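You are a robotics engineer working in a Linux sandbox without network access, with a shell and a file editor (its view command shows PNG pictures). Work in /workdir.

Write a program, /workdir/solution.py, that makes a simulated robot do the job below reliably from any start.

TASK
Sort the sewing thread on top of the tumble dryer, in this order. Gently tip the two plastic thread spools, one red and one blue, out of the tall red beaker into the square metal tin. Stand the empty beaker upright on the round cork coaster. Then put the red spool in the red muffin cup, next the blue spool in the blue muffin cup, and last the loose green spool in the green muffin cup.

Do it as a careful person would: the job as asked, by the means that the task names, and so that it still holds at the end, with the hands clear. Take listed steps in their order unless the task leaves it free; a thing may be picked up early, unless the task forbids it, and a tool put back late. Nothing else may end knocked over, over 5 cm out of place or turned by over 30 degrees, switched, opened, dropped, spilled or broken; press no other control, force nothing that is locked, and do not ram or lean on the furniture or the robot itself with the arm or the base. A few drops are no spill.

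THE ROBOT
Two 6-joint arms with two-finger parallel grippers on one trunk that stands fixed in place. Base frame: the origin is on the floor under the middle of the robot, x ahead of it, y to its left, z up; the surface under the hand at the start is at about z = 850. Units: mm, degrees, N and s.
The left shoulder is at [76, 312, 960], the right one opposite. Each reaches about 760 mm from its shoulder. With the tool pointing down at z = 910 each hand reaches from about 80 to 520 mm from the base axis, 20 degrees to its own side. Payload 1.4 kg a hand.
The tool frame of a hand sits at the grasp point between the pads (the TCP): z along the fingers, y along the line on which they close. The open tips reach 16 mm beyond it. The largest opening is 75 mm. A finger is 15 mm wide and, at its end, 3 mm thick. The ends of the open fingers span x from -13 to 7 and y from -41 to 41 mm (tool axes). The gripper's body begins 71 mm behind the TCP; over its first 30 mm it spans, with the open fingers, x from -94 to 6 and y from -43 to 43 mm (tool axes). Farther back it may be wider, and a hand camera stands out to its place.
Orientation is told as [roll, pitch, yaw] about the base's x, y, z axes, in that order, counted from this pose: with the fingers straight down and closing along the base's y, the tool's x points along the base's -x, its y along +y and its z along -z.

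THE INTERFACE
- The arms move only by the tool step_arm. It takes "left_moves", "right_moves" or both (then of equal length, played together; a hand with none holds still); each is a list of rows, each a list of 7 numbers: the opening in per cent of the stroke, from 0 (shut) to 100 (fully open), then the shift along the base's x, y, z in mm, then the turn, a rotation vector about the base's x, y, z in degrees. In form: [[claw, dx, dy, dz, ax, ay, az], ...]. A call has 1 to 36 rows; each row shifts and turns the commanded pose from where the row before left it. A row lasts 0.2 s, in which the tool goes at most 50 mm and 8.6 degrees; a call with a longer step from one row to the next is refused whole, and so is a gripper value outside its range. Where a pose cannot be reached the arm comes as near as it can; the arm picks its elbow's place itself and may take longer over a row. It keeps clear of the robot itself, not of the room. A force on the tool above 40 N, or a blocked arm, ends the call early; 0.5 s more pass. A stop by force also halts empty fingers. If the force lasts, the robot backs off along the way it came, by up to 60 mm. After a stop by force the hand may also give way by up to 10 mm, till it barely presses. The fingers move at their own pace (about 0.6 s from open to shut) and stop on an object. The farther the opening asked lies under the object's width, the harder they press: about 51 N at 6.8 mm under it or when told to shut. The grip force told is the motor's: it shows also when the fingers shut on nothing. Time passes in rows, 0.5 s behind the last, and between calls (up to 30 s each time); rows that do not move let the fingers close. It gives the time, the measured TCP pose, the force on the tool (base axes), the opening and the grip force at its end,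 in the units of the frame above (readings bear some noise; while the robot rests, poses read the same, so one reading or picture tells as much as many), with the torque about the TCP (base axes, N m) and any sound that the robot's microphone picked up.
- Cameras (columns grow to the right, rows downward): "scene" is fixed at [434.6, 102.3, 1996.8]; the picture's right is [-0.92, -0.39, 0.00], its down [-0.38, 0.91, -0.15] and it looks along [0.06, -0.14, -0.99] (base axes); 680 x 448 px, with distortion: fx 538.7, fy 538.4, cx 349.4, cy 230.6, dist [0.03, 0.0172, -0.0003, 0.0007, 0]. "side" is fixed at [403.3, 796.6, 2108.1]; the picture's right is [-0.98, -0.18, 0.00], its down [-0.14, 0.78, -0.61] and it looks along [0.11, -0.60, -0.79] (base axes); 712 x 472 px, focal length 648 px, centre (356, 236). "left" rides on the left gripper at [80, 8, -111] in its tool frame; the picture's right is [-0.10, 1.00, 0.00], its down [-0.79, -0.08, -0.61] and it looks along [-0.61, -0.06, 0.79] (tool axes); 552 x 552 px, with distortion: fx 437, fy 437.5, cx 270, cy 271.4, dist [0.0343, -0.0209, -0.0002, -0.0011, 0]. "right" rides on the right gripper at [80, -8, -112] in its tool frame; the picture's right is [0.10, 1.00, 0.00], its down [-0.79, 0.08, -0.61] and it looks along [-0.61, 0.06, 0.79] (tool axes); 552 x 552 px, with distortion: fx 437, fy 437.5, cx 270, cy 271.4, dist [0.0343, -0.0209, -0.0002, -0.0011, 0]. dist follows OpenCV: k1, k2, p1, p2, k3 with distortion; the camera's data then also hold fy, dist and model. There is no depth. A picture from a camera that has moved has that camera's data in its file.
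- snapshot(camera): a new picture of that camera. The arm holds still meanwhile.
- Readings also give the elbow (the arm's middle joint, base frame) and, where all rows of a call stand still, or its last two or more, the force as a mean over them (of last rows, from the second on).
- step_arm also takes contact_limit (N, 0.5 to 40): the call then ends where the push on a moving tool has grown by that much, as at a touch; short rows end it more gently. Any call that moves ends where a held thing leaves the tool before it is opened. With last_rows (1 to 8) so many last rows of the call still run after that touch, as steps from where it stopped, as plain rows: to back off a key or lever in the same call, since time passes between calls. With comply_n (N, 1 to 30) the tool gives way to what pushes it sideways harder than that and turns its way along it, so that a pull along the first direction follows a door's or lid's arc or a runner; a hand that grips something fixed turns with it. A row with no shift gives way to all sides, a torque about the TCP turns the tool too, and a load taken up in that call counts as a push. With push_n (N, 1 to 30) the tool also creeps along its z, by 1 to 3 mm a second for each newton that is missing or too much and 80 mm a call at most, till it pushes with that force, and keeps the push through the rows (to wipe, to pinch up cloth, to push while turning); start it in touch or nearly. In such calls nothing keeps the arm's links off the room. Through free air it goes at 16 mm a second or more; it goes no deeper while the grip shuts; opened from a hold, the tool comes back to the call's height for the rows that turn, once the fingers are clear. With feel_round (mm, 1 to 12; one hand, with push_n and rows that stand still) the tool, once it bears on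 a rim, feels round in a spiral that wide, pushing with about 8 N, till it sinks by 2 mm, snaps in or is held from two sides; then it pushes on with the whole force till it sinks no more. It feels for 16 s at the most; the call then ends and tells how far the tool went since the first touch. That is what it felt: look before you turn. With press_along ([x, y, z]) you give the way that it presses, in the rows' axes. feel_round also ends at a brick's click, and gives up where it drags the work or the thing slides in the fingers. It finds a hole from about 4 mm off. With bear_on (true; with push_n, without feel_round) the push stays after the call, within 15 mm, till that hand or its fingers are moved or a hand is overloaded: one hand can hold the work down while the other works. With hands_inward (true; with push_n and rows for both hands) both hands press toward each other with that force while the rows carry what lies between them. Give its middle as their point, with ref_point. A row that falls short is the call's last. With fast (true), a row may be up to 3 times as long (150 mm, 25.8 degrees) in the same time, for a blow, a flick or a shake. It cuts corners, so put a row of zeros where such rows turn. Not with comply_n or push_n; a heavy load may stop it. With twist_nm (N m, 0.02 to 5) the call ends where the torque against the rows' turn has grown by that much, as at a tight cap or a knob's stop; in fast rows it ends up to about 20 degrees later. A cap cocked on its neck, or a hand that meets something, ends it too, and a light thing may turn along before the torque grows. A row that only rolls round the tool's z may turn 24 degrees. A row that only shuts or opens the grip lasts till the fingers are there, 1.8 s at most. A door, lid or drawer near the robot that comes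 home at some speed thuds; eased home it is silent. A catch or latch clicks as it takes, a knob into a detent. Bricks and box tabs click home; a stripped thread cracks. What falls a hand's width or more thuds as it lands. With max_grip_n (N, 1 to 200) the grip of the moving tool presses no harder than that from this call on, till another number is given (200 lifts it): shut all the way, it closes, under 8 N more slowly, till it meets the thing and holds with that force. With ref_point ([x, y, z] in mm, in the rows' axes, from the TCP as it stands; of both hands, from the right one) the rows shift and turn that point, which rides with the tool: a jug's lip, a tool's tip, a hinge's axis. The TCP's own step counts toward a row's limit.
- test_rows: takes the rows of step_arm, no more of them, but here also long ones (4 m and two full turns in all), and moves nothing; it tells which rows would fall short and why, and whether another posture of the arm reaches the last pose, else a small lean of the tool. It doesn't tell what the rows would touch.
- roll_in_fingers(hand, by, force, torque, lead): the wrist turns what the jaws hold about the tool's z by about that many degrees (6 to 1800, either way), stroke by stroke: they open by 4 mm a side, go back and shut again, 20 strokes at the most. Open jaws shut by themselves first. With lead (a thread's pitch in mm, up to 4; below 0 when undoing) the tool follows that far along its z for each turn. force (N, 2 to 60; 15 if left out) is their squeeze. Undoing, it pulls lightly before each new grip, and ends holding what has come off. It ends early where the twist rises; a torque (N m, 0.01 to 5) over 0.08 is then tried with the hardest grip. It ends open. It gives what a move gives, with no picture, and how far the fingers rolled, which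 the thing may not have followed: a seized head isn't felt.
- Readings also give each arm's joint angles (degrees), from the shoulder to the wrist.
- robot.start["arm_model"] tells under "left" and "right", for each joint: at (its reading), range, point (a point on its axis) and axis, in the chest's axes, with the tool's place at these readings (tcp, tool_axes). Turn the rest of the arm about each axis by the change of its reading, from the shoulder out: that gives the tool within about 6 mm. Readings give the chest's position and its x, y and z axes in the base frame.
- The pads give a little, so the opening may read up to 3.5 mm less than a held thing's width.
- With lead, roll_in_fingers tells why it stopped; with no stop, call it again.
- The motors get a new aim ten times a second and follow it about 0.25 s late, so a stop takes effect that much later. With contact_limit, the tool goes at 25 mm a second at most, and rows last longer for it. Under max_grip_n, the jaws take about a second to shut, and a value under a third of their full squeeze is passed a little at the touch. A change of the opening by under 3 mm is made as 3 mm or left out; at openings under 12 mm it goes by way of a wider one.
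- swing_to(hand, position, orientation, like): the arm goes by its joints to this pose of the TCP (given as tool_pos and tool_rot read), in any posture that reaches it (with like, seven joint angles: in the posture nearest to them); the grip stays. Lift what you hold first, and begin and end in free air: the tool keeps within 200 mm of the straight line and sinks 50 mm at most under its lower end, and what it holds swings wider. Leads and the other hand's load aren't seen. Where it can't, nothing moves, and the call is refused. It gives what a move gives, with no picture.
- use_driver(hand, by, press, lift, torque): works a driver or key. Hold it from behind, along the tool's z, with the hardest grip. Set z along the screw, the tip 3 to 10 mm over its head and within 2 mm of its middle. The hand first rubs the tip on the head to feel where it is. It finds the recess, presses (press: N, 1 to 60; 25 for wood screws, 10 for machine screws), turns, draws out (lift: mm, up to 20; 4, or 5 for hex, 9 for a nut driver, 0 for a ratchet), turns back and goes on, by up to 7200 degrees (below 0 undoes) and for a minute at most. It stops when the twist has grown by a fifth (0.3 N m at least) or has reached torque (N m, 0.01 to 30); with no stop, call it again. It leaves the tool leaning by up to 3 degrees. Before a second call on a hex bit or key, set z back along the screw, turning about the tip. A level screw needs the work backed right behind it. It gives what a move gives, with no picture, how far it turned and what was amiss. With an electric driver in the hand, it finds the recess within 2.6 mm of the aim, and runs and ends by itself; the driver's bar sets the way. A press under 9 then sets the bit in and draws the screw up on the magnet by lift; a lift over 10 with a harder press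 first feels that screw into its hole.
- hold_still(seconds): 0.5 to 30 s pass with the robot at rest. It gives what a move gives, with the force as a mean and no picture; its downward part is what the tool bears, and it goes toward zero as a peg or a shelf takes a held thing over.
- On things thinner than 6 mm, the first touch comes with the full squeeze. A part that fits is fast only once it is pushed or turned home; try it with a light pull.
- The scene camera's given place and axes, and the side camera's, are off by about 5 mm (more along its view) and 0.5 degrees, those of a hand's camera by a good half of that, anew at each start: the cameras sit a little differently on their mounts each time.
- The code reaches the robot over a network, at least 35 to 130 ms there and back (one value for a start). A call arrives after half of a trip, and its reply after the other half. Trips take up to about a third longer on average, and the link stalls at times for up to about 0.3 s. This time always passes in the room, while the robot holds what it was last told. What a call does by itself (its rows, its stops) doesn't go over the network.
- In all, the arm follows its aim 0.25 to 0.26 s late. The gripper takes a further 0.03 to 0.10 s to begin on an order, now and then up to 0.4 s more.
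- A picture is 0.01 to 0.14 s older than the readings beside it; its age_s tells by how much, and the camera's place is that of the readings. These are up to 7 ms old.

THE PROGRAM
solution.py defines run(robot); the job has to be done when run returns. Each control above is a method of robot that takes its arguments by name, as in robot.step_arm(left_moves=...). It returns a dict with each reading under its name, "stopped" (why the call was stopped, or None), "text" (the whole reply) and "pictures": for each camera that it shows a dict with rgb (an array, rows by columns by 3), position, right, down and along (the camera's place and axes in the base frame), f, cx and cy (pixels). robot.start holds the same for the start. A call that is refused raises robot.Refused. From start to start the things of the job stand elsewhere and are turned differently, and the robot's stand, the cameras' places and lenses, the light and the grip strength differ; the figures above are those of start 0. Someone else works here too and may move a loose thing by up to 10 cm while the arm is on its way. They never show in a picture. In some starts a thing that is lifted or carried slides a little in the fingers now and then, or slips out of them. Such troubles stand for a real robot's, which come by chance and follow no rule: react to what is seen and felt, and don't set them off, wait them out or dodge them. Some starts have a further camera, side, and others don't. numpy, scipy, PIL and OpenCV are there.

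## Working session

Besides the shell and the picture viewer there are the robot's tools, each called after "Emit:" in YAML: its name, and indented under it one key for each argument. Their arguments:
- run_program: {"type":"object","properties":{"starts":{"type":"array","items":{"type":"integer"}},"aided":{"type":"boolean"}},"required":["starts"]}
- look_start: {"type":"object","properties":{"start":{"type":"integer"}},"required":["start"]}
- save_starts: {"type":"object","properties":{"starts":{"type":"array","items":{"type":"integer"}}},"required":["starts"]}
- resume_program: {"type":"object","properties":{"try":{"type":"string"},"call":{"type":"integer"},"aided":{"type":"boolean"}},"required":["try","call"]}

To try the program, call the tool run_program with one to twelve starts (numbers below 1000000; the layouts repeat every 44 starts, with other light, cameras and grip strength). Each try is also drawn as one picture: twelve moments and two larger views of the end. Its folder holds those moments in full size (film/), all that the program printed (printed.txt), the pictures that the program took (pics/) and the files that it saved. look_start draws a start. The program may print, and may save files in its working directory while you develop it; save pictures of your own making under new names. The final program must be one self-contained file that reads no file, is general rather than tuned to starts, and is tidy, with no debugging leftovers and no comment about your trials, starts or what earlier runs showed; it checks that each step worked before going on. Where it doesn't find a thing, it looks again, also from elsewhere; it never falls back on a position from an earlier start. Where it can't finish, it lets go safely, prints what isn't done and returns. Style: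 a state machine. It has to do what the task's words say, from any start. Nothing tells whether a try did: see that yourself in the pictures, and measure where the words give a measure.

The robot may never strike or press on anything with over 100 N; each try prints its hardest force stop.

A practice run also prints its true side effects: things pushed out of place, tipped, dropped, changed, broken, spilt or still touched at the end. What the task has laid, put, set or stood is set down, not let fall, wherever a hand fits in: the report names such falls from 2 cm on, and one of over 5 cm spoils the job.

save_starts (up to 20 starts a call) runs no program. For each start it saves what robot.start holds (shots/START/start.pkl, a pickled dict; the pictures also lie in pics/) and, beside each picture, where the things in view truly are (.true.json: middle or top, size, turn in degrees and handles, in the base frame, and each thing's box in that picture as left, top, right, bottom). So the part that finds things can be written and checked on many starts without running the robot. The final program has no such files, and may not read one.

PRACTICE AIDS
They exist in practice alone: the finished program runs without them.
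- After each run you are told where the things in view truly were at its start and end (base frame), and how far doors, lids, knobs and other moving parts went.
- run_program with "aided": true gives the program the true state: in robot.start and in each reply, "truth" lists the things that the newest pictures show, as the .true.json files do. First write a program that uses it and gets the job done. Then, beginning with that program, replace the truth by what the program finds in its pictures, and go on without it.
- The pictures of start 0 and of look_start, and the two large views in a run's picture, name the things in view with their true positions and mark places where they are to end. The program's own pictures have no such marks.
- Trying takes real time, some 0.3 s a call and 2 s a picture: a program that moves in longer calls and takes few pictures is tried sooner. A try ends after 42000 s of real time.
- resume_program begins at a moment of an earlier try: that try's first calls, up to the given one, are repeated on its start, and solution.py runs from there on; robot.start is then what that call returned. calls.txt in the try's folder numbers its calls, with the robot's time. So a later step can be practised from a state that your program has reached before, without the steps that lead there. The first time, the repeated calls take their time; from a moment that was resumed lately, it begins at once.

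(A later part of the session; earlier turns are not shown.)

Emit:
run_program:
  starts: [845197,583238,735136,503147,966007,193542,258226,826132]
  aided: false

```text
start 845197: the program ran to its end; ended at 270 s after 169 calls; force stops 0; side effects: none; picture: runs/025_start845197/film.png
truly, at the start (base frame, mm): plastic beaker middle [622.0, 213.0, 915.0], turned 152.0 degrees; square cake tin middle [540.0, 42.0, 875.0], turned 0.0 degrees; coaster middle [438.0, 237.0, 852.0], turned -96.0 degrees; thread spool middle [633.0, 207.0, 875.0], turned 160.0 degrees; silicone muffin cup middle [445.0, -117.0, 866.0], turned 60.0 degrees; thread spool middle [609.0, 219.0, 877.0], turned 159.0 degrees; silicone muffin cup middle [550.0, -128.0, 866.0], turned 0.0 degrees; thread spool middle [456.0, -264.0, 870.0], turned -49.0 degrees; silicone muffin cup middle [681.0, -212.0, 866.0], turned -77.0 degrees; tumble dryer start button middle [394.0, -275.0, 760.0], slid to -0.0 (shut 0.0, open 2.0); tumble dryer power button middle [394.0, -170.0, 760.0], slid to -0.0 (shut 0.0, open 2.0); washing machine soap drawer middle [497.0, -454.0, 770.0], slid to 0.0 (shut 0.0, open 200.0); tumble dryer water tank middle [468.0, 168.0, 768.0], slid to 0.0 (shut 0.0, open 200.0); tumble dryer program dial middle [386.0, -15.0, 776.0], turned to -0.0 degrees (shut 0.0, open 315.0); gym towel middle [640.0, -510.0, 856.0], its own corners [[852.0, -587.0, 853.0], [852.0, -580.0, 859.0], [431.0, -580.0, 859.0], [431.0, -584.0, 853.0]], 52% lying open; linen napkin middle [571.0, 521.0, 914.0], its own corners [[413.0, 344.0, 916.0], [736.0, 365.0, 915.0], [722.0, 687.0, 917.0], [399.0, 667.0, 915.0]], 100% lying open
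truly, at the end (base frame, mm): plastic beaker middle [437.0, 235.0, 920.0], turned 169.0 degrees; square cake tin middle [534.0, 44.0, 875.0], turned 0.0 degrees; coaster middle [438.0, 237.0, 852.0], turned -96.0 degrees; thread spool middle [445.0, -118.0, 874.0], turned -10.0 degrees; silicone muffin cup middle [445.0, -117.0, 866.0], turned 60.0 degrees; thread spool middle [550.0, -129.0, 875.0], turned 147.0 degrees; silicone muffin cup middle [550.0, -128.0, 866.0], turned 0.0 degrees; thread spool middle [682.0, -212.0, 875.0], turned -93.0 degrees; silicone muffin cup middle [681.0, -212.0, 866.0], turned -77.0 degrees; tumble dryer power button middle [394.0, -170.0, 760.0], slid to -0.0 (shut 0.0, open 2.0); tumble dryer water tank middle [468.0, 168.0, 768.0], slid to 0.0 (shut 0.0, open 200.0); washing machine soap drawer middle [497.0, -454.0, 770.0], slid to 0.0 (shut 0.0, open 200.0); linen napkin middle [571.0, 521.0, 914.0], its own corners [[413.0, 344.0, 916.0], [736.0, 365.0, 915.0], [722.0, 687.0, 917.0], [399.0, 667.0, 915.0]], 100% lying open; tumble dryer program dial middle [386.0, -15.0, 776.0], turned to -0.0 degrees (shut 0.0, open 315.0)
truly, parts that move: tumble dryer start button slides from 0 (shut) to 2 (open) mm: -0 at the start, -0 to -0 on the way, -0 at the end; tumble dryer power button slides from 0 (shut) to 2 (open) mm: -0 at the start, -0 to -0 on the way, -0 at the end; washing machine soap drawer slides from 0 (shut) to 200 (open) mm: 0 at the start, 0 to 0 on the way, 0 at the end; tumble dryer water tank slides from 0 (shut) to 200 (open) mm: 0 at the start, 0 to 0 on the way, 0 at the end; tumble dryer program dial turns from 0 (shut) to 315 (open) degrees: -0 at the start, -0 to -0 on the way, -0 at the end; laundry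 cabinet right drawer slides from 0 (shut) to 370 (open) mm: 0 at the start, 0 to 0 on the way, 0 at the end; washing machine program dial turns from 0 (shut) to 315 (open) degrees: -0 at the start, -0 to -0 on the way, -0 at the end; tumble dryer door turns from 0 (shut) to 130 (open) degrees: 0 at the start, 0 to 0 on the way, 0 at the end
Done.

start 583238: the program ran to its end; ended at 371 s after 189 calls; force stops 0; side effects: none; picture: runs/025_start583238/film.png
truly, at the start (base frame, mm): plastic beaker middle [576.0, 196.0, 915.0], turned -56.0 degrees; square cake tin middle [519.0, 13.0, 875.0], turned -3.0 degrees; coaster middle [431.0, 259.0, 852.0], turned 20.0 degrees; thread spool middle [568.0, 207.0, 875.0], turned -48.0 degrees; silicone muffin cup middle [430.0, -146.0, 866.0], turned -92.0 degrees; thread spool middle [584.0, 184.0, 877.0], turned -49.0 degrees; silicone muffin cup middle [537.0, -140.0, 866.0], turned 0.0 degrees; thread spool middle [396.0, -256.0, 870.0], turned 20.0 degrees; silicone muffin cup middle [685.0, -189.0, 866.0], turned 133.0 degrees; tumble dryer water tank middle [418.0, 218.0, 768.0], slid to 0.0 (shut 0.0, open 200.0); tumble dryer start button middle [344.0, -225.0, 760.0], slid to -0.0 (shut 0.0, open 2.0); washing machine soap drawer middle [447.0, -404.0, 770.0], slid to 0.0 (shut 0.0, open 200.0); tumble dryer program dial middle [336.0, 35.0, 776.0], turned to -0.0 degrees (shut 0.0, open 315.0); washing machine program dial middle [356.0, -585.0, 776.0], turned to -0.0 degrees (shut 0.0, open 315.0); gym towel middle [590.0, -460.0, 856.0], its own corners [[802.0, -537.0, 853.0], [802.0, -530.0, 859.0], [381.0, -530.0, 859.0], [381.0, -534.0, 853.0]], 52% lying open; linen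 napkin middle [521.0, 571.0, 914.0], its own corners [[363.0, 394.0, 916.0], [686.0, 415.0, 915.0], [672.0, 737.0, 917.0], [349.0, 717.0, 915.0]], 100% lying open
truly, at the end (base frame, mm): plastic beaker middle [432.0, 260.0, 920.0], turned -50.0 degrees; square cake tin middle [518.0, 13.0, 875.0], turned -3.0 degrees; coaster middle [431.0, 259.0, 852.0], turned 20.0 degrees; thread spool middle [430.0, -146.0, 874.0], turned 116.0 degrees; silicone muffin cup middle [430.0, -146.0, 866.0], turned -93.0 degrees; thread spool middle [537.0, -140.0, 873.0], turned -45.0 degrees; silicone muffin cup middle [537.0, -140.0, 866.0], turned 0.0 degrees; thread spool middle [688.0, -189.0, 879.0], turned 6.0 degrees; silicone muffin cup middle [685.0, -189.0, 866.0], turned 133.0 degrees; tumble dryer water tank middle [418.0, 218.0, 768.0], slid to 0.0 (shut 0.0, open 200.0); washing machine soap drawer middle [447.0, -404.0, 770.0], slid to 0.0 (shut 0.0, open 200.0); tumble dryer power button middle [344.0, -120.0, 760.0], slid to -0.0 (shut 0.0, open 2.0); linen napkin middle [521.0, 571.0, 914.0], its own corners [[363.0, 394.0, 916.0], [686.0, 415.0, 915.0], [672.0, 737.0, 917.0], [349.0, 717.0, 915.0]], 100% lying open; tumble dryer program dial middle [336.0, 35.0, 776.0], turned to -0.0 degrees (shut 0.0, open 315.0); gym towel middle [590.0, -460.0, 856.0], its own corners [[802.0, -537.0, 853.0], [802.0, -530.0, 859.0], [381.0, -530.0, 859.0], [381.0, -534.0, 853.0]], 52% lying open; washing machine program dial middle [356.0, -585.0, 776.0], turned to -0.0 degrees (shut 0.0, open 315.0)
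truly, parts that move: tumble dryer water tank slides from 0 (shut) to 200 (open) mm: 0 at the start, 0 to 0 on the way, 0 at the end; tumble dryer start button slides from 0 (shut) to 2 (open) mm: -0 at the start, -0 to -0 on the way, -0 at the end; washing machine soap drawer slides from 0 (shut) to 200 (open) mm: 0 at the start, 0 to 0 on the way, 0 at the end; tumble dryer program dial turns from 0 (shut) to 315 (open) degrees: -0 at the start, -0 to -0 on the way, -0 at the end; washing machine program dial turns from 0 (shut) to 315 (open) degrees: -0 at the start, -0 to -0 on the way, -0 at the end; tumble dryer power button slides from 0 (shut) to 2 (open) mm: -0 at the start, -0 to -0 on the way, -0 at the end
Done.

start 735136: the program ran to its end; ended at 306 s after 183 calls; force stops 0; side effects: none; picture: runs/025_start735136/film.png
truly, at the start (base frame, mm): plastic beaker middle [727.0, 231.0, 915.0], turned 85.0 degrees; square cake tin middle [761.0, -11.0, 875.0], turned 104.0 degrees; coaster middle [529.0, 159.0, 852.0], turned 136.0 degrees; thread spool middle [726.0, 218.0, 875.0], turned 79.0 degrees; silicone muffin cup middle [565.0, -189.0, 866.0], turned 53.0 degrees; thread spool middle [729.0, 245.0, 878.0], turned 80.0 degrees; silicone muffin cup middle [680.0, -190.0, 866.0], turned 0.0 degrees; thread spool middle [646.0, -265.0, 870.0], turned 104.0 degrees; silicone muffin cup middle [782.0, -270.0, 866.0], turned 140.0 degrees; tumble dryer start button middle [394.0, -275.0, 760.0], slid to -0.0 (shut 0.0, open 2.0); tumble dryer power button middle [394.0, -170.0, 760.0], slid to -0.0 (shut 0.0, open 2.0); washing machine soap drawer middle [497.0, -454.0, 770.0], slid to 0.0 (shut 0.0, open 200.0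); tumble dryer water tank middle [468.0, 168.0, 768.0], slid to 0.0 (shut 0.0, open 200.0); tumble dryer program dial middle [386.0, -15.0, 776.0], turned to -0.0 degrees (shut 0.0, open 315.0); gym towel middle [640.0, -510.0, 856.0], its own corners [[852.0, -587.0, 853.0], [852.0, -580.0, 859.0], [431.0, -580.0, 859.0], [431.0, -584.0, 853.0]], 52% lying open; linen napkin middle [571.0, 521.0, 914.0], its own corners [[413.0, 344.0, 916.0], [736.0, 365.0, 915.0], [722.0, 687.0, 917.0], [399.0, 667.0, 915.0]], 100% lying open
truly, at the end (base frame, mm): plastic beaker middle [526.0, 158.0, 920.0], turned 50.0 degrees; square cake tin middle [756.0, -14.0, 875.0], turned 105.0 degrees; coaster middle [529.0, 159.0, 852.0], turned 136.0 degrees; thread spool middle [565.0, -190.0, 873.0], turned 121.0 degrees; silicone muffin cup middle [565.0, -189.0, 866.0], turned 53.0 degrees; thread spool middle [680.0, -193.0, 875.0], turned -106.0 degrees; silicone muffin cup middle [680.0, -190.0, 866.0], turned 0.0 degrees; thread spool middle [783.0, -273.0, 875.0], turned 84.0 degrees; silicone muffin cup middle [782.0, -270.0, 866.0], turned 141.0 degrees; tumble dryer power button middle [394.0, -170.0, 760.0], slid to -0.0 (shut 0.0, open 2.0); tumble dryer water tank middle [468.0, 168.0, 768.0], slid to 0.0 (shut 0.0, open 200.0); linen napkin middle [571.0, 521.0, 914.0], its own corners [[413.0, 344.0, 916.0], [736.0, 365.0, 915.0], [722.0, 687.0, 917.0], [399.0, 667.0, 915.0]], 100% lying open; washing machine soap drawer middle [497.0, -454.0, 770.0], slid to 0.0 (shut 0.0, open 200.0); tumble dryer program dial middle [386.0, -15.0, 776.0], turned to -0.0 degrees (shut 0.0, open 315.0)
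truly, parts that move: tumble dryer start button slides from 0 (shut) to 2 (open) mm: -0 at the start, -0 to -0 on the way, -0 at the end; tumble dryer power button slides from 0 (shut) to 2 (open) mm: -0 at the start, -0 to -0 on the way, -0 at the end; washing machine soap drawer slides from 0 (shut) to 200 (open) mm: 0 at the start, 0 to 0 on the way, 0 at the end; tumble dryer water tank slides from 0 (shut) to 200 (open) mm: 0 at the start, 0 to 0 on the way, 0 at the end; tumble dryer program dial turns from 0 (shut) to 315 (open) degrees: -0 at the start, -0 to -0 on the way, -0 at the end; washing machine program dial turns from 0 (shut) to 315 (open) degrees: -0 at the start, -0 to -0 on the way, -0 at the end; laundry cabinet right drawer slides from 0 (shut) to 370 (open) mm: 0 at the start, 0 to 0 on the way, 0 at the end; iron heat dial turns from 0 (shut) to 270 (open) degrees: 0 at the start, 0 to 0 on the way, 0 at the end
Done.

start 503147: the program ran to its end; ended at 257 s after 141 calls; force stops 0; side effects: none; picture: runs/025_start503147/film.png
truly, at the start (base frame, mm): plastic beaker middle [659.0, 155.0, 915.0], turned -25.0 degrees; square cake tin middle [508.0, -61.0, 875.0], turned 167.0 degrees; coaster middle [397.0, 139.0, 852.0], turned 109.0 degrees; thread spool middle [647.0, 160.0, 875.0], turned -31.0 degrees; silicone muffin cup middle [505.0, -246.0, 866.0], turned -137.0 degrees; thread spool middle [671.0, 149.0, 878.0], turned -30.0 degrees; silicone muffin cup middle [606.0, -240.0, 866.0], turned 0.0 degrees; thread spool middle [471.0, -335.0, 870.0], turned 78.0 degrees; silicone muffin cup middle [697.0, -296.0, 866.0], turned 97.0 degrees; tumble dryer power button middle [344.0, -220.0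, 760.0], slid to -0.0 (shut 0.0, open 2.0); washing machine soap drawer middle [447.0, -504.0, 770.0], slid to 0.0 (shut 0.0, open 200.0); tumble dryer program dial middle [336.0, -65.0, 776.0], turned to -0.0 degrees (shut 0.0, open 315.0); linen napkin middle [521.0, 471.0, 914.0], its own corners [[363.0, 294.0, 916.0], [686.0, 315.0, 915.0], [672.0, 637.0, 917.0], [349.0, 617.0, 915.0]], 100% lying open; gym towel middle [590.0, -560.0, 856.0], its own corners [[802.0, -637.0, 853.0], [802.0, -630.0, 859.0], [381.0, -630.0, 859.0], [381.0, -634.0, 853.0]], 52% lying open; laundry cabinet right drawer middle [504.0, 497.0, 778.0], slid to 0.0 (shut 0.0, open 370.0); washing machine program dial middle [356.0, -685.0, 776.0], turned to -0.0 degrees (shut 0.0, open 315.0)
truly, at the end (base frame, mm): plastic beaker middle [401.0, 140.0, 920.0], turned -36.0 degrees; square cake tin middle [508.0, -61.0, 875.0], turned 167.0 degrees; coaster middle [397.0, 139.0, 852.0], turned 109.0 degrees; thread spool middle [502.0, -246.0, 877.0], turned 77.0 degrees; silicone muffin cup middle [505.0, -246.0, 866.0], turned -137.0 degrees; thread spool middle [606.0, -240.0, 873.0], turned 49.0 degrees; silicone muffin cup middle [606.0, -240.0, 866.0], turned 0.0 degrees; thread spool middle [700.0, -300.0, 875.0], turned 142.0 degrees; silicone muffin cup middle [697.0, -296.0, 866.0], turned 97.0 degrees; linen napkin middle [521.0, 471.0, 914.0], its own corners [[363.0, 294.0, 916.0], [686.0, 315.0, 915.0], [672.0, 637.0, 917.0], [349.0, 617.0, 915.0]], 100% lying open; tumble dryer water tank middle [418.0, 118.0, 768.0], slid to 0.0 (shut 0.0, open 200.0); tumble dryer program dial middle [336.0, -65.0, 776.0], turned to -0.0 degrees (shut 0.0, open 315.0); washing machine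 soap drawer middle [447.0, -504.0, 770.0], slid to 0.0 (shut 0.0, open 200.0); laundry cabinet right drawer middle [504.0, 497.0, 778.0], slid to 0.0 (shut 0.0, open 370.0)
truly, parts that move: tumble dryer power button slides from 0 (shut) to 2 (open) mm: -0 at the start, -0 to -0 on the way, -0 at the end; washing machine soap drawer slides from 0 (shut) to 200 (open) mm: 0 at the start, 0 to 0 on the way, 0 at the end; tumble dryer program dial turns from 0 (shut) to 315 (open) degrees: -0 at the start, -0 to -0 on the way, -0 at the end; laundry cabinet right drawer slides from 0 (shut) to 370 (open) mm: 0 at the start, 0 to 0 on the way, 0 at the end; washing machine program dial turns from 0 (shut) to 315 (open) degrees: -0 at the start, -0 to -0 on the way, -0 at the end; tumble dryer water tank slides from 0 (shut) to 200 (open) mm: 0 at the start, 0 to 0 on the way, 0 at the end; iron heat dial turns from 0 (shut) to 270 (open) degrees: 0 at the start, 0 to 0 on the way, 0 at the end
Done.

start 966007: the program ran to its end; ended at 308 s after 193 calls; force stops 0; side effects: none; picture: runs/025_start966007/film.png
truly, at the start (base frame, mm): plastic beaker middle [599.0, 215.0, 915.0], turned 93.0 degrees; square cake tin middle [599.0, 33.0, 875.0], turned 171.0 degrees; coaster middle [470.0, 206.0, 852.0], turned 0.0 degrees; thread spool middle [600.0, 202.0, 875.0], turned 87.0 degrees; silicone muffin cup middle [460.0, -154.0, 866.0], turned 0.0 degrees; thread spool middle [598.0, 229.0, 878.0], turned 88.0 degrees; silicone muffin cup middle [550.0, -154.0, 866.0], turned 0.0 degrees; thread spool middle [463.0, -249.0, 870.0], turned -89.0 degrees; silicone muffin cup middle [688.0, -208.0, 866.0], turned 2.0 degrees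; tumble dryer start button middle [394.0, -275.0, 760.0], slid to -0.0 (shut 0.0, open 2.0); tumble dryer power button middle [394.0, -170.0, 760.0], slid to -0.0 (shut 0.0, open 2.0); washing machine soap drawer middle [497.0, -454.0, 770.0], slid to 0.0 (shut 0.0, open 200.0); tumble dryer water tank middle [468.0, 168.0, 768.0], slid to 0.0 (shut 0.0, open 200.0); tumble dryer program dial middle [386.0, -15.0, 776.0], turned to -0.0 degrees (shut 0.0, open 315.0); gym towel middle [640.0, -510.0, 856.0], its own corners [[852.0, -587.0, 853.0], [852.0, -580.0, 859.0], [431.0, -580.0, 859.0], [431.0, -584.0, 853.0]], 52% lying open; linen napkin middle [571.0, 521.0, 914.0], its own corners [[413.0, 344.0, 916.0], [736.0, 365.0, 915.0], [722.0, 687.0, 917.0], [399.0, 667.0, 915.0]], 100% lying open
truly, at the end (base frame, mm): plastic beaker middle [468.0, 205.0, 920.0], turned 68.0 degrees; square cake tin middle [597.0, 37.0, 875.0], turned 171.0 degrees; coaster middle [470.0, 206.0, 852.0], turned 0.0 degrees; thread spool middle [459.0, -154.0, 873.0], turned -32.0 degrees; silicone muffin cup middle [460.0, -154.0, 866.0], turned 1.0 degrees; thread spool middle [551.0, -155.0, 873.0], turned 131.0 degrees; silicone muffin cup middle [550.0, -154.0, 866.0], turned 0.0 degrees; thread spool middle [690.0, -208.0, 875.0], turned -148.0 degrees; silicone muffin cup middle [688.0, -208.0, 866.0], turned 3.0 degrees; tumble dryer power button middle [394.0, -170.0, 760.0], slid to -0.0 (shut 0.0, open 2.0); tumble dryer water tank middle [468.0, 168.0, 768.0], slid to 0.0 (shut 0.0, open 200.0); linen napkin middle [571.0, 521.0, 914.0], its own corners [[413.0, 344.0, 916.0], [736.0, 365.0, 915.0], [722.0, 687.0, 917.0], [399.0, 667.0, 915.0]], 100% lying open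; washing machine soap drawer middle [497.0, -454.0, 770.0], slid to 0.0 (shut 0.0, open 200.0); tumble dryer program dial middle [386.0, -15.0, 776.0], turned to -0.0 degrees (shut 0.0, open 315.0)
truly, parts that move: tumble dryer start button slides from 0 (shut) to 2 (open) mm: -0 at the start, -0 to -0 on the way, -0 at the end; tumble dryer power button slides from 0 (shut) to 2 (open) mm: -0 at the start, -0 to -0 on the way, -0 at the end; washing machine soap drawer slides from 0 (shut) to 200 (open) mm: 0 at the start, 0 to 0 on the way, 0 at the end; tumble dryer water tank slides from 0 (shut) to 200 (open) mm: 0 at the start, 0 to 0 on the way, 0 at the end; tumble dryer program dial turns from 0 (shut) to 315 (open) degrees: -0 at the start, -0 to -0 on the way, -0 at the end; washing machine program dial turns from 0 (shut) to 315 (open) degrees: -0 at the start, -0 to -0 on the way, -0 at the end; laundry cabinet right drawer slides from 0 (shut) to 370 (open) mm: 0 at the start, 0 to 0 on the way, 0 at the end
Done.

start 193542: the program ran to its end; ended at 316 s after 186 calls; force stops 0; side effects: none; picture: runs/025_start193542/film.png
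truly, at the start (base frame, mm): plastic beaker middle [585.0, 233.0, 915.0], turned -86.0 degrees; square cake tin middle [623.0, 1.0, 875.0], turned 175.0 degrees; coaster middle [401.0, 159.0, 852.0], turned -153.0 degrees; thread spool middle [584.0, 246.0, 875.0], turned -91.0 degrees; silicone muffin cup middle [435.0, -219.0, 866.0], turned 61.0 degrees; thread spool middle [586.0, 219.0, 878.0], turned -91.0 degrees; silicone muffin cup middle [595.0, -194.0, 866.0], turned -108.0 degrees; thread spool middle [361.0, -188.0, 870.0], turned 96.0 degrees; silicone muffin cup middle [686.0, -249.0, 866.0], turned 76.0 degrees; tumble dryer start button middle [344.0, -275.0, 760.0], slid to -0.0 (shut 0.0, open 2.0); tumble dryer power button middle [344.0, -170.0, 760.0], slid to -0.0 (shut 0.0, open 2.0); washing machine soap drawer middle [447.0, -454.0, 770.0], slid to 0.0 (shut 0.0, open 200.0); linen napkin middle [521.0, 521.0, 914.0], its own corners [[363.0, 344.0, 916.0], [686.0, 365.0, 915.0], [672.0, 687.0, 917.0], [349.0, 667.0, 915.0]], 100% lying open; gym towel middle [590.0, -510.0, 856.0], its own corners [[802.0, -587.0, 853.0], [802.0, -580.0, 859.0], [381.0, -580.0, 859.0], [381.0, -584.0, 853.0]], 52% lying open; tumble dryer program dial middle [336.0, -15.0, 776.0], turned to -0.0 degrees (shut 0.0, open 315.0); laundry cabinet right drawer middle [504.0, 547.0, 778.0], slid to 0.0 (shut 0.0, open 370.0)
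truly, at the end (base frame, mm): plastic beaker middle [402.0, 158.0, 920.0], turned -145.0 degrees; square cake tin middle [626.0, 3.0, 875.0], turned 175.0 degrees; coaster middle [401.0, 159.0, 852.0], turned -153.0 degrees; thread spool middle [435.0, -219.0, 872.0], turned 149.0 degrees; silicone muffin cup middle [435.0, -219.0, 866.0], turned 61.0 degrees; thread spool middle [594.0, -195.0, 874.0], turned -139.0 degrees; silicone muffin cup middle [595.0, -194.0, 866.0], turned -108.0 degrees; thread spool middle [689.0, -251.0, 879.0], turned 53.0 degrees; silicone muffin cup middle [686.0, -249.0, 866.0], turned 76.0 degrees; tumble dryer power button middle [344.0, -170.0, 760.0], slid to -0.0 (shut 0.0, open 2.0); tumble dryer water tank middle [418.0, 168.0, 768.0], slid to 0.0 (shut 0.0, open 200.0); linen napkin middle [521.0, 521.0, 914.0], its own corners [[363.0, 344.0, 916.0], [686.0, 365.0, 915.0], [672.0, 687.0, 917.0], [349.0, 667.0, 915.0]], 100% lying open; washing machine soap drawer middle [447.0, -454.0, 770.0], slid to 0.0 (shut 0.0, open 200.0); tumble dryer program dial middle [336.0, -15.0, 776.0], turned to -0.0 degrees (shut 0.0, open 315.0); gym towel middle [590.0, -510.0, 856.0], its own corners [[802.0, -587.0, 853.0], [802.0, -580.0, 859.0], [381.0, -580.0, 859.0], [381.0, -584.0, 853.0]], 52% lying open; washing machine program dial middle [356.0, -635.0, 776.0], turned to -0.0 degrees (shut 0.0, open 315.0)
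truly, parts that move: tumble dryer start button slides from 0 (shut) to 2 (open) mm: -0 at the start, -0 to -0 on the way, -0 at the end; tumble dryer power button slides from 0 (shut) to 2 (open) mm: -0 at the start, -0 to -0 on the way, -0 at the end; washing machine soap drawer slides from 0 (shut) to 200 (open) mm: 0 at the start, 0 to 0 on the way, 0 at the end; tumble dryer program dial turns from 0 (shut) to 315 (open) degrees: -0 at the start, -0 to -0 on the way, -0 at the end; laundry cabinet right drawer slides from 0 (shut) to 370 (open) mm: 0 at the start, 0 to 0 on the way, 0 at the end; tumble dryer water tank slides from 0 (shut) to 200 (open) mm: 0 at the start, 0 to 0 on the way, 0 at the end; washing machine program dial turns from 0 (shut) to 315 (open) degrees: -0 at the start, -0 to -0 on the way, -0 at the end; iron heat dial turns from 0 (shut) to 270 (open) degrees: 0 at the start, 0 to 0 on the way, 0 at the end
Setback: something is in the way of the grip on the red spool
Done.

start 258226: the program ran to its end; ended at 320 s after 198 calls; force stops 0; side effects: none; picture: runs/025_start258226/film.png
truly, at the start (base frame, mm): plastic beaker middle [725.0, 282.0, 915.0], turned -46.0 degrees; square cake tin middle [704.0, 82.0, 875.0], turned -15.0 degrees; coaster middle [532.0, 316.0, 852.0], turned 144.0 degrees; silicone muffin cup middle [516.0, -94.0, 866.0], turned -92.0 degrees; thread spool middle [734.0, 272.0, 878.0], turned -51.0 degrees; silicone muffin cup middle [608.0, -110.0, 866.0], turned -173.0 degrees; thread spool middle [540.0, -198.0, 870.0], turned -43.0 degrees; silicone muffin cup middle [824.0, -163.0, 866.0], turned -122.0 degrees; tumble dryer water tank middle [368.0, 268.0, 768.0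], slid to 0.0 (shut 0.0, open 200.0); washing machine soap drawer middle [397.0, -354.0, 770.0], slid to 0.0 (shut 0.0, open 200.0); gym towel middle [540.0, -410.0, 856.0], its own corners [[752.0, -487.0, 853.0], [752.0, -480.0, 859.0], [331.0, -480.0, 859.0], [331.0, -484.0, 853.0]], 52% lying open; tumble dryer program dial middle [286.0, 85.0, 776.0], turned to -0.0 degrees (shut 0.0, open 315.0); washing machine program dial middle [306.0, -535.0, 776.0], turned to -0.0 degrees (shut 0.0, open 315.0); linen napkin middle [471.0, 621.0, 914.0], its own corners [[313.0, 444.0, 916.0], [636.0, 465.0, 915.0], [622.0, 787.0, 917.0], [299.0, 767.0, 915.0]], 100% lying open; laundry pod middle [398.0, -651.0, 859.0], turned 60.0 degrees; laundry pod middle [448.0, -651.0, 857.0], turned 91.0 degrees
truly, at the end (base frame, mm): plastic beaker middle [530.0, 314.0, 920.0], turned -48.0 degrees; square cake tin middle [697.0, 87.0, 875.0], turned -15.0 degrees; coaster middle [532.0, 316.0, 852.0], turned 144.0 degrees; thread spool middle [516.0, -94.0, 873.0], turned -99.0 degrees; silicone muffin cup middle [516.0, -94.0, 866.0], turned -92.0 degrees; thread spool middle [608.0, -110.0, 873.0], turned 91.0 degrees; silicone muffin cup middle [608.0, -110.0, 866.0], turned -173.0 degrees; thread spool middle [827.0, -161.0, 875.0], turned -82.0 degrees; silicone muffin cup middle [824.0, -163.0, 866.0], turned -122.0 degrees; tumble dryer water tank middle [368.0, 268.0, 768.0], slid to 0.0 (shut 0.0, open 200.0); washing machine soap drawer middle [397.0, -354.0, 770.0], slid to 0.0 (shut 0.0, open 200.0); gym towel middle [540.0, -410.0, 856.0], its own corners [[752.0, -487.0, 853.0], [752.0, -480.0, 859.0], [331.0, -480.0, 859.0], [331.0, -484.0, 853.0]], 52%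 lying open; tumble dryer program dial middle [286.0, 85.0, 776.0], turned to -0.0 degrees (shut 0.0, open 315.0); washing machine program dial middle [306.0, -535.0, 776.0], turned to -0.0 degrees (shut 0.0, open 315.0); linen napkin middle [471.0, 621.0, 914.0], its own corners [[313.0, 444.0, 916.0], [636.0, 465.0, 915.0], [622.0, 787.0, 917.0], [299.0, 767.0, 915.0]], 100% lying open; laundry pod middle [448.0, -651.0, 857.0], turned 91.0 degrees
truly, parts that move: tumble dryer water tank slides from 0 (shut) to 200 (open) mm: 0 at the start, 0 to 0 on the way, 0 at the end; washing machine soap drawer slides from 0 (shut) to 200 (open) mm: 0 at the start, 0 to 0 on the way, 0 at the end; tumble dryer program dial turns from 0 (shut) to 315 (open) degrees: -0 at the start, -0 to -0 on the way, -0 at the end; washing machine program dial turns from 0 (shut) to 315 (open) degrees: -0 at the start, -0 to -0 on the way, -0 at the end; tumble dryer power button slides from 0 (shut) to 2 (open) mm: -0 at the start, -0 to -0 on the way, -0 at the end; iron heat dial turns from 0 (shut) to 270 (open) degrees: 0 at the start, 0 to 0 on the way, 0 at the end
Setback: the fingers missed the green spool
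Done.

start 826132: the program ran to its end; ended at 346 s after 194 calls; force stops 0; side effects: none; picture: runs/025_start826132/film.png
truly, at the start (base frame, mm): plastic beaker middle [681.0, 265.0, 915.0], turned 66.0 degrees; square cake tin middle [573.0, 30.0, 875.0], turned 0.0 degrees; coaster middle [452.0, 291.0, 852.0], turned -75.0 degrees; thread spool middle [676.0, 253.0, 875.0], turned 60.0 degrees; silicone muffin cup middle [472.0, -133.0, 866.0], turned 142.0 degrees; thread spool middle [687.0, 278.0, 878.0], turned 61.0 degrees; silicone muffin cup middle [577.0, -121.0, 866.0], turned -94.0 degrees; thread spool middle [466.0, -234.0, 870.0], turned -75.0 degrees; silicone muffin cup middle [680.0, -212.0, 866.0], turned -27.0 degrees; tumble dryer start button middle [394.0, -225.0, 760.0], slid to -0.0 (shut 0.0, open 2.0); washing machine soap drawer middle [497.0, -404.0, 770.0], slid to 0.0 (shut 0.0, open 200.0); tumble dryer water tank middle [468.0, 218.0, 768.0], slid to 0.0 (shut 0.0, open 200.0); gym towel middle [640.0, -460.0, 856.0], its own corners [[852.0, -537.0, 853.0], [852.0, -530.0, 859.0], [431.0, -530.0, 859.0], [431.0, -534.0, 853.0]], 52% lying open; tumble dryer program dial middle [386.0, 35.0, 776.0], turned to -0.0 degrees (shut 0.0, open 315.0); linen napkin middle [571.0, 571.0, 914.0], its own corners [[413.0, 394.0, 916.0], [736.0, 415.0, 915.0], [722.0, 737.0, 917.0], [399.0, 717.0, 915.0]], 100% lying open; laundry cabinet right drawer middle [554.0, 597.0, 778.0], slid to 0.0 (shut 0.0, open 370.0)
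truly, at the end (base frame, mm): plastic beaker middle [451.0, 290.0, 920.0], turned 89.0 degrees; square cake tin middle [573.0, 31.0, 875.0], turned 0.0 degrees; coaster middle [452.0, 291.0, 852.0], turned -75.0 degrees; thread spool middle [472.0, -134.0, 875.0], turned -103.0 degrees; silicone muffin cup middle [472.0, -133.0, 866.0], turned 142.0 degrees; thread spool middle [577.0, -123.0, 875.0], turned 120.0 degrees; silicone muffin cup middle [577.0, -121.0, 866.0], turned -94.0 degrees; thread spool middle [684.0, -211.0, 878.0], turned -90.0 degrees; silicone muffin cup middle [680.0, -212.0, 866.0], turned -27.0 degrees; tumble dryer water tank middle [468.0, 218.0, 768.0], slid to 0.0 (shut 0.0, open 200.0); tumble dryer power button middle [394.0, -120.0, 760.0], slid to -0.0 (shut 0.0, open 2.0); washing machine soap drawer middle [497.0, -404.0, 770.0], slid to 0.0 (shut 0.0, open 200.0); tumble dryer program dial middle [386.0, 35.0, 776.0], turned to -0.0 degrees (shut 0.0, open 315.0); washing machine program dial middle [406.0, -585.0, 776.0], turned to -0.0 degrees (shut 0.0, open 315.0); linen napkin middle [571.0, 571.0, 914.0], its own corners [[413.0, 394.0, 916.0], [736.0, 415.0, 915.0], [722.0, 737.0, 917.0], [399.0, 717.0, 915.0]], 100% lying open; gym towel middle [640.0, -460.0, 856.0], its own corners [[852.0, -537.0, 853.0], [852.0, -530.0, 859.0], [431.0, -530.0, 859.0], [431.0, -534.0, 853.0]], 52% lying open
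truly, parts that move: tumble dryer start button slides from 0 (shut) to 2 (open) mm: -0 at the start, -0 to -0 on the way, -0 at the end; washing machine soap drawer slides from 0 (shut) to 200 (open) mm: 0 at the start, 0 to 0 on the way, 0 at the end; tumble dryer water tank slides from 0 (shut) to 200 (open) mm: 0 at the start, 0 to 0 on the way, 0 at the end; tumble dryer program dial turns from 0 (shut) to 315 (open) degrees: -0 at the start, -0 to -0 on the way, -0 at the end; laundry cabinet right drawer slides from 0 (shut) to 370 (open) mm: 0 at the start, 0 to 0 on the way, 0 at the end; washing machine program dial turns from 0 (shut) to 315 (open) degrees: -0 at the start, -0 to -0 on the way, -0 at the end; tumble dryer power button slides from 0 (shut) to 2 (open) mm: -0 at the start, -0 to -0 on the way, -0 at the end
Done.
```

View /workdir/runs/025_start845197/film.png

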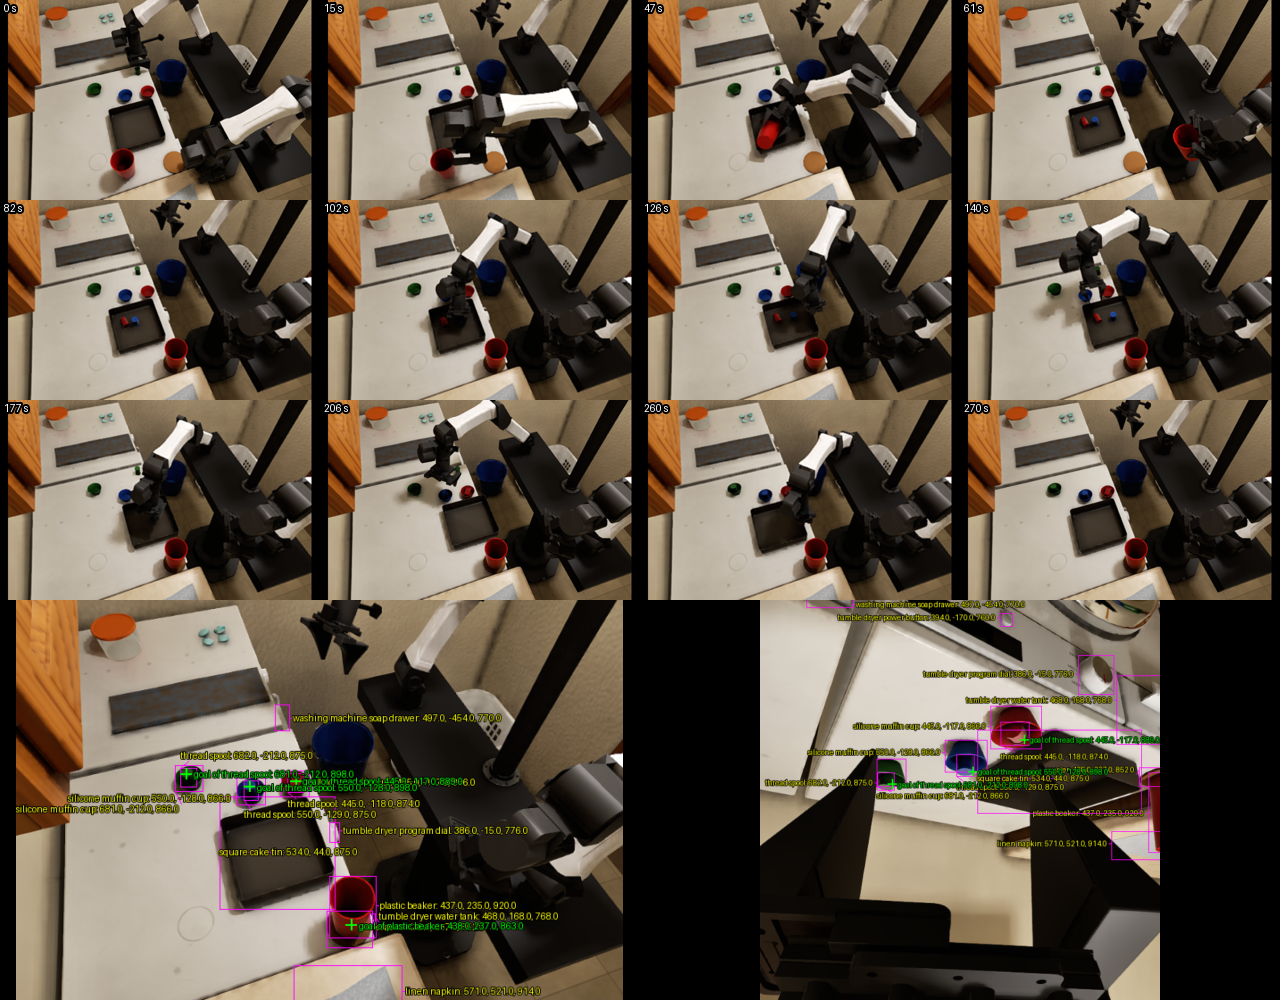

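View /workdir/runs/025_start193542/film.png

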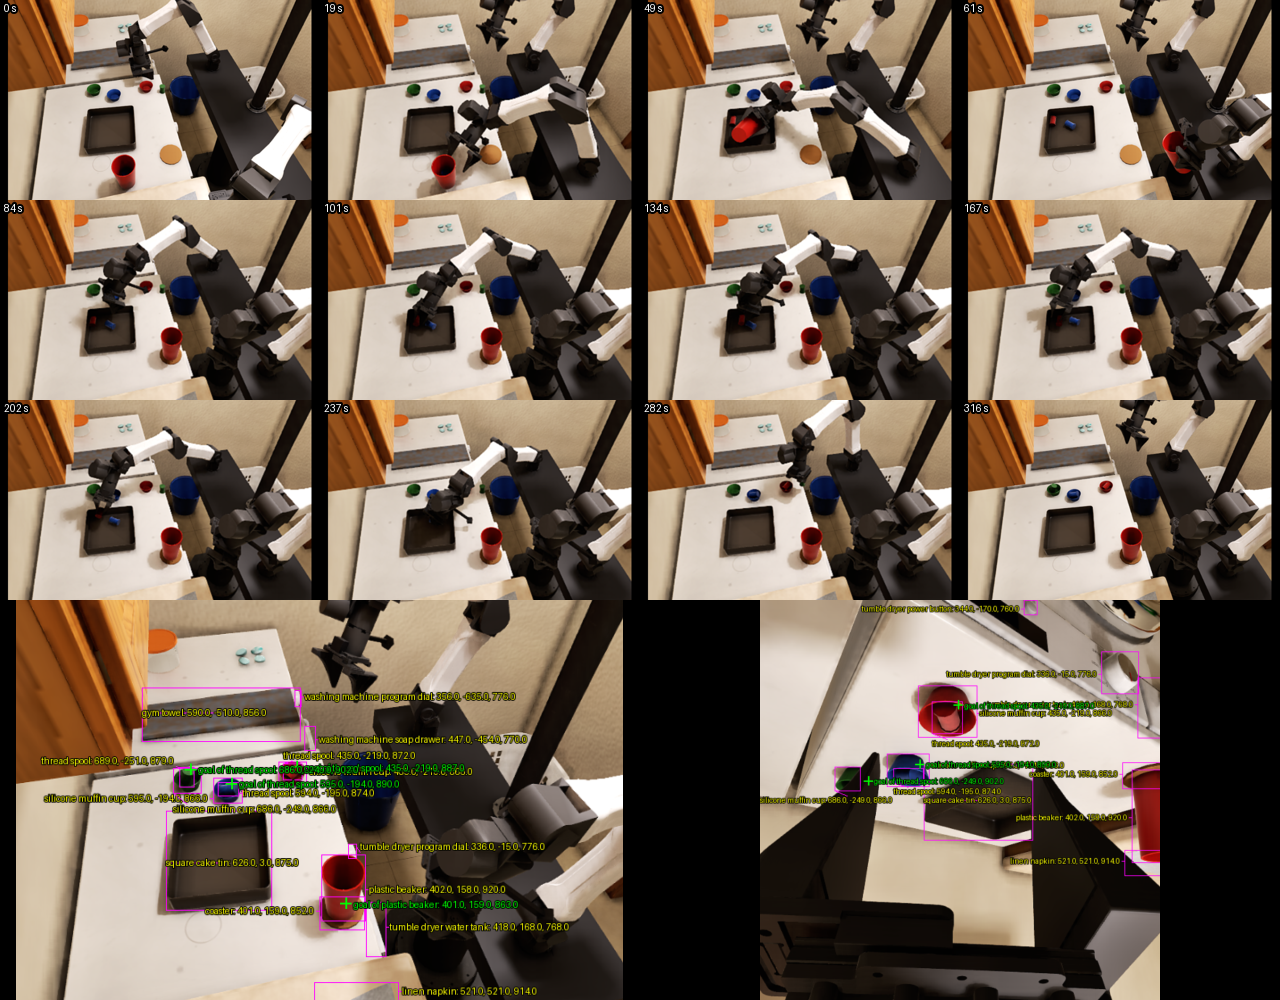

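Emit:
run_program:
  starts: [440017]
  aided: false

```text
start 440017: the simulator could not run this start; take another
```

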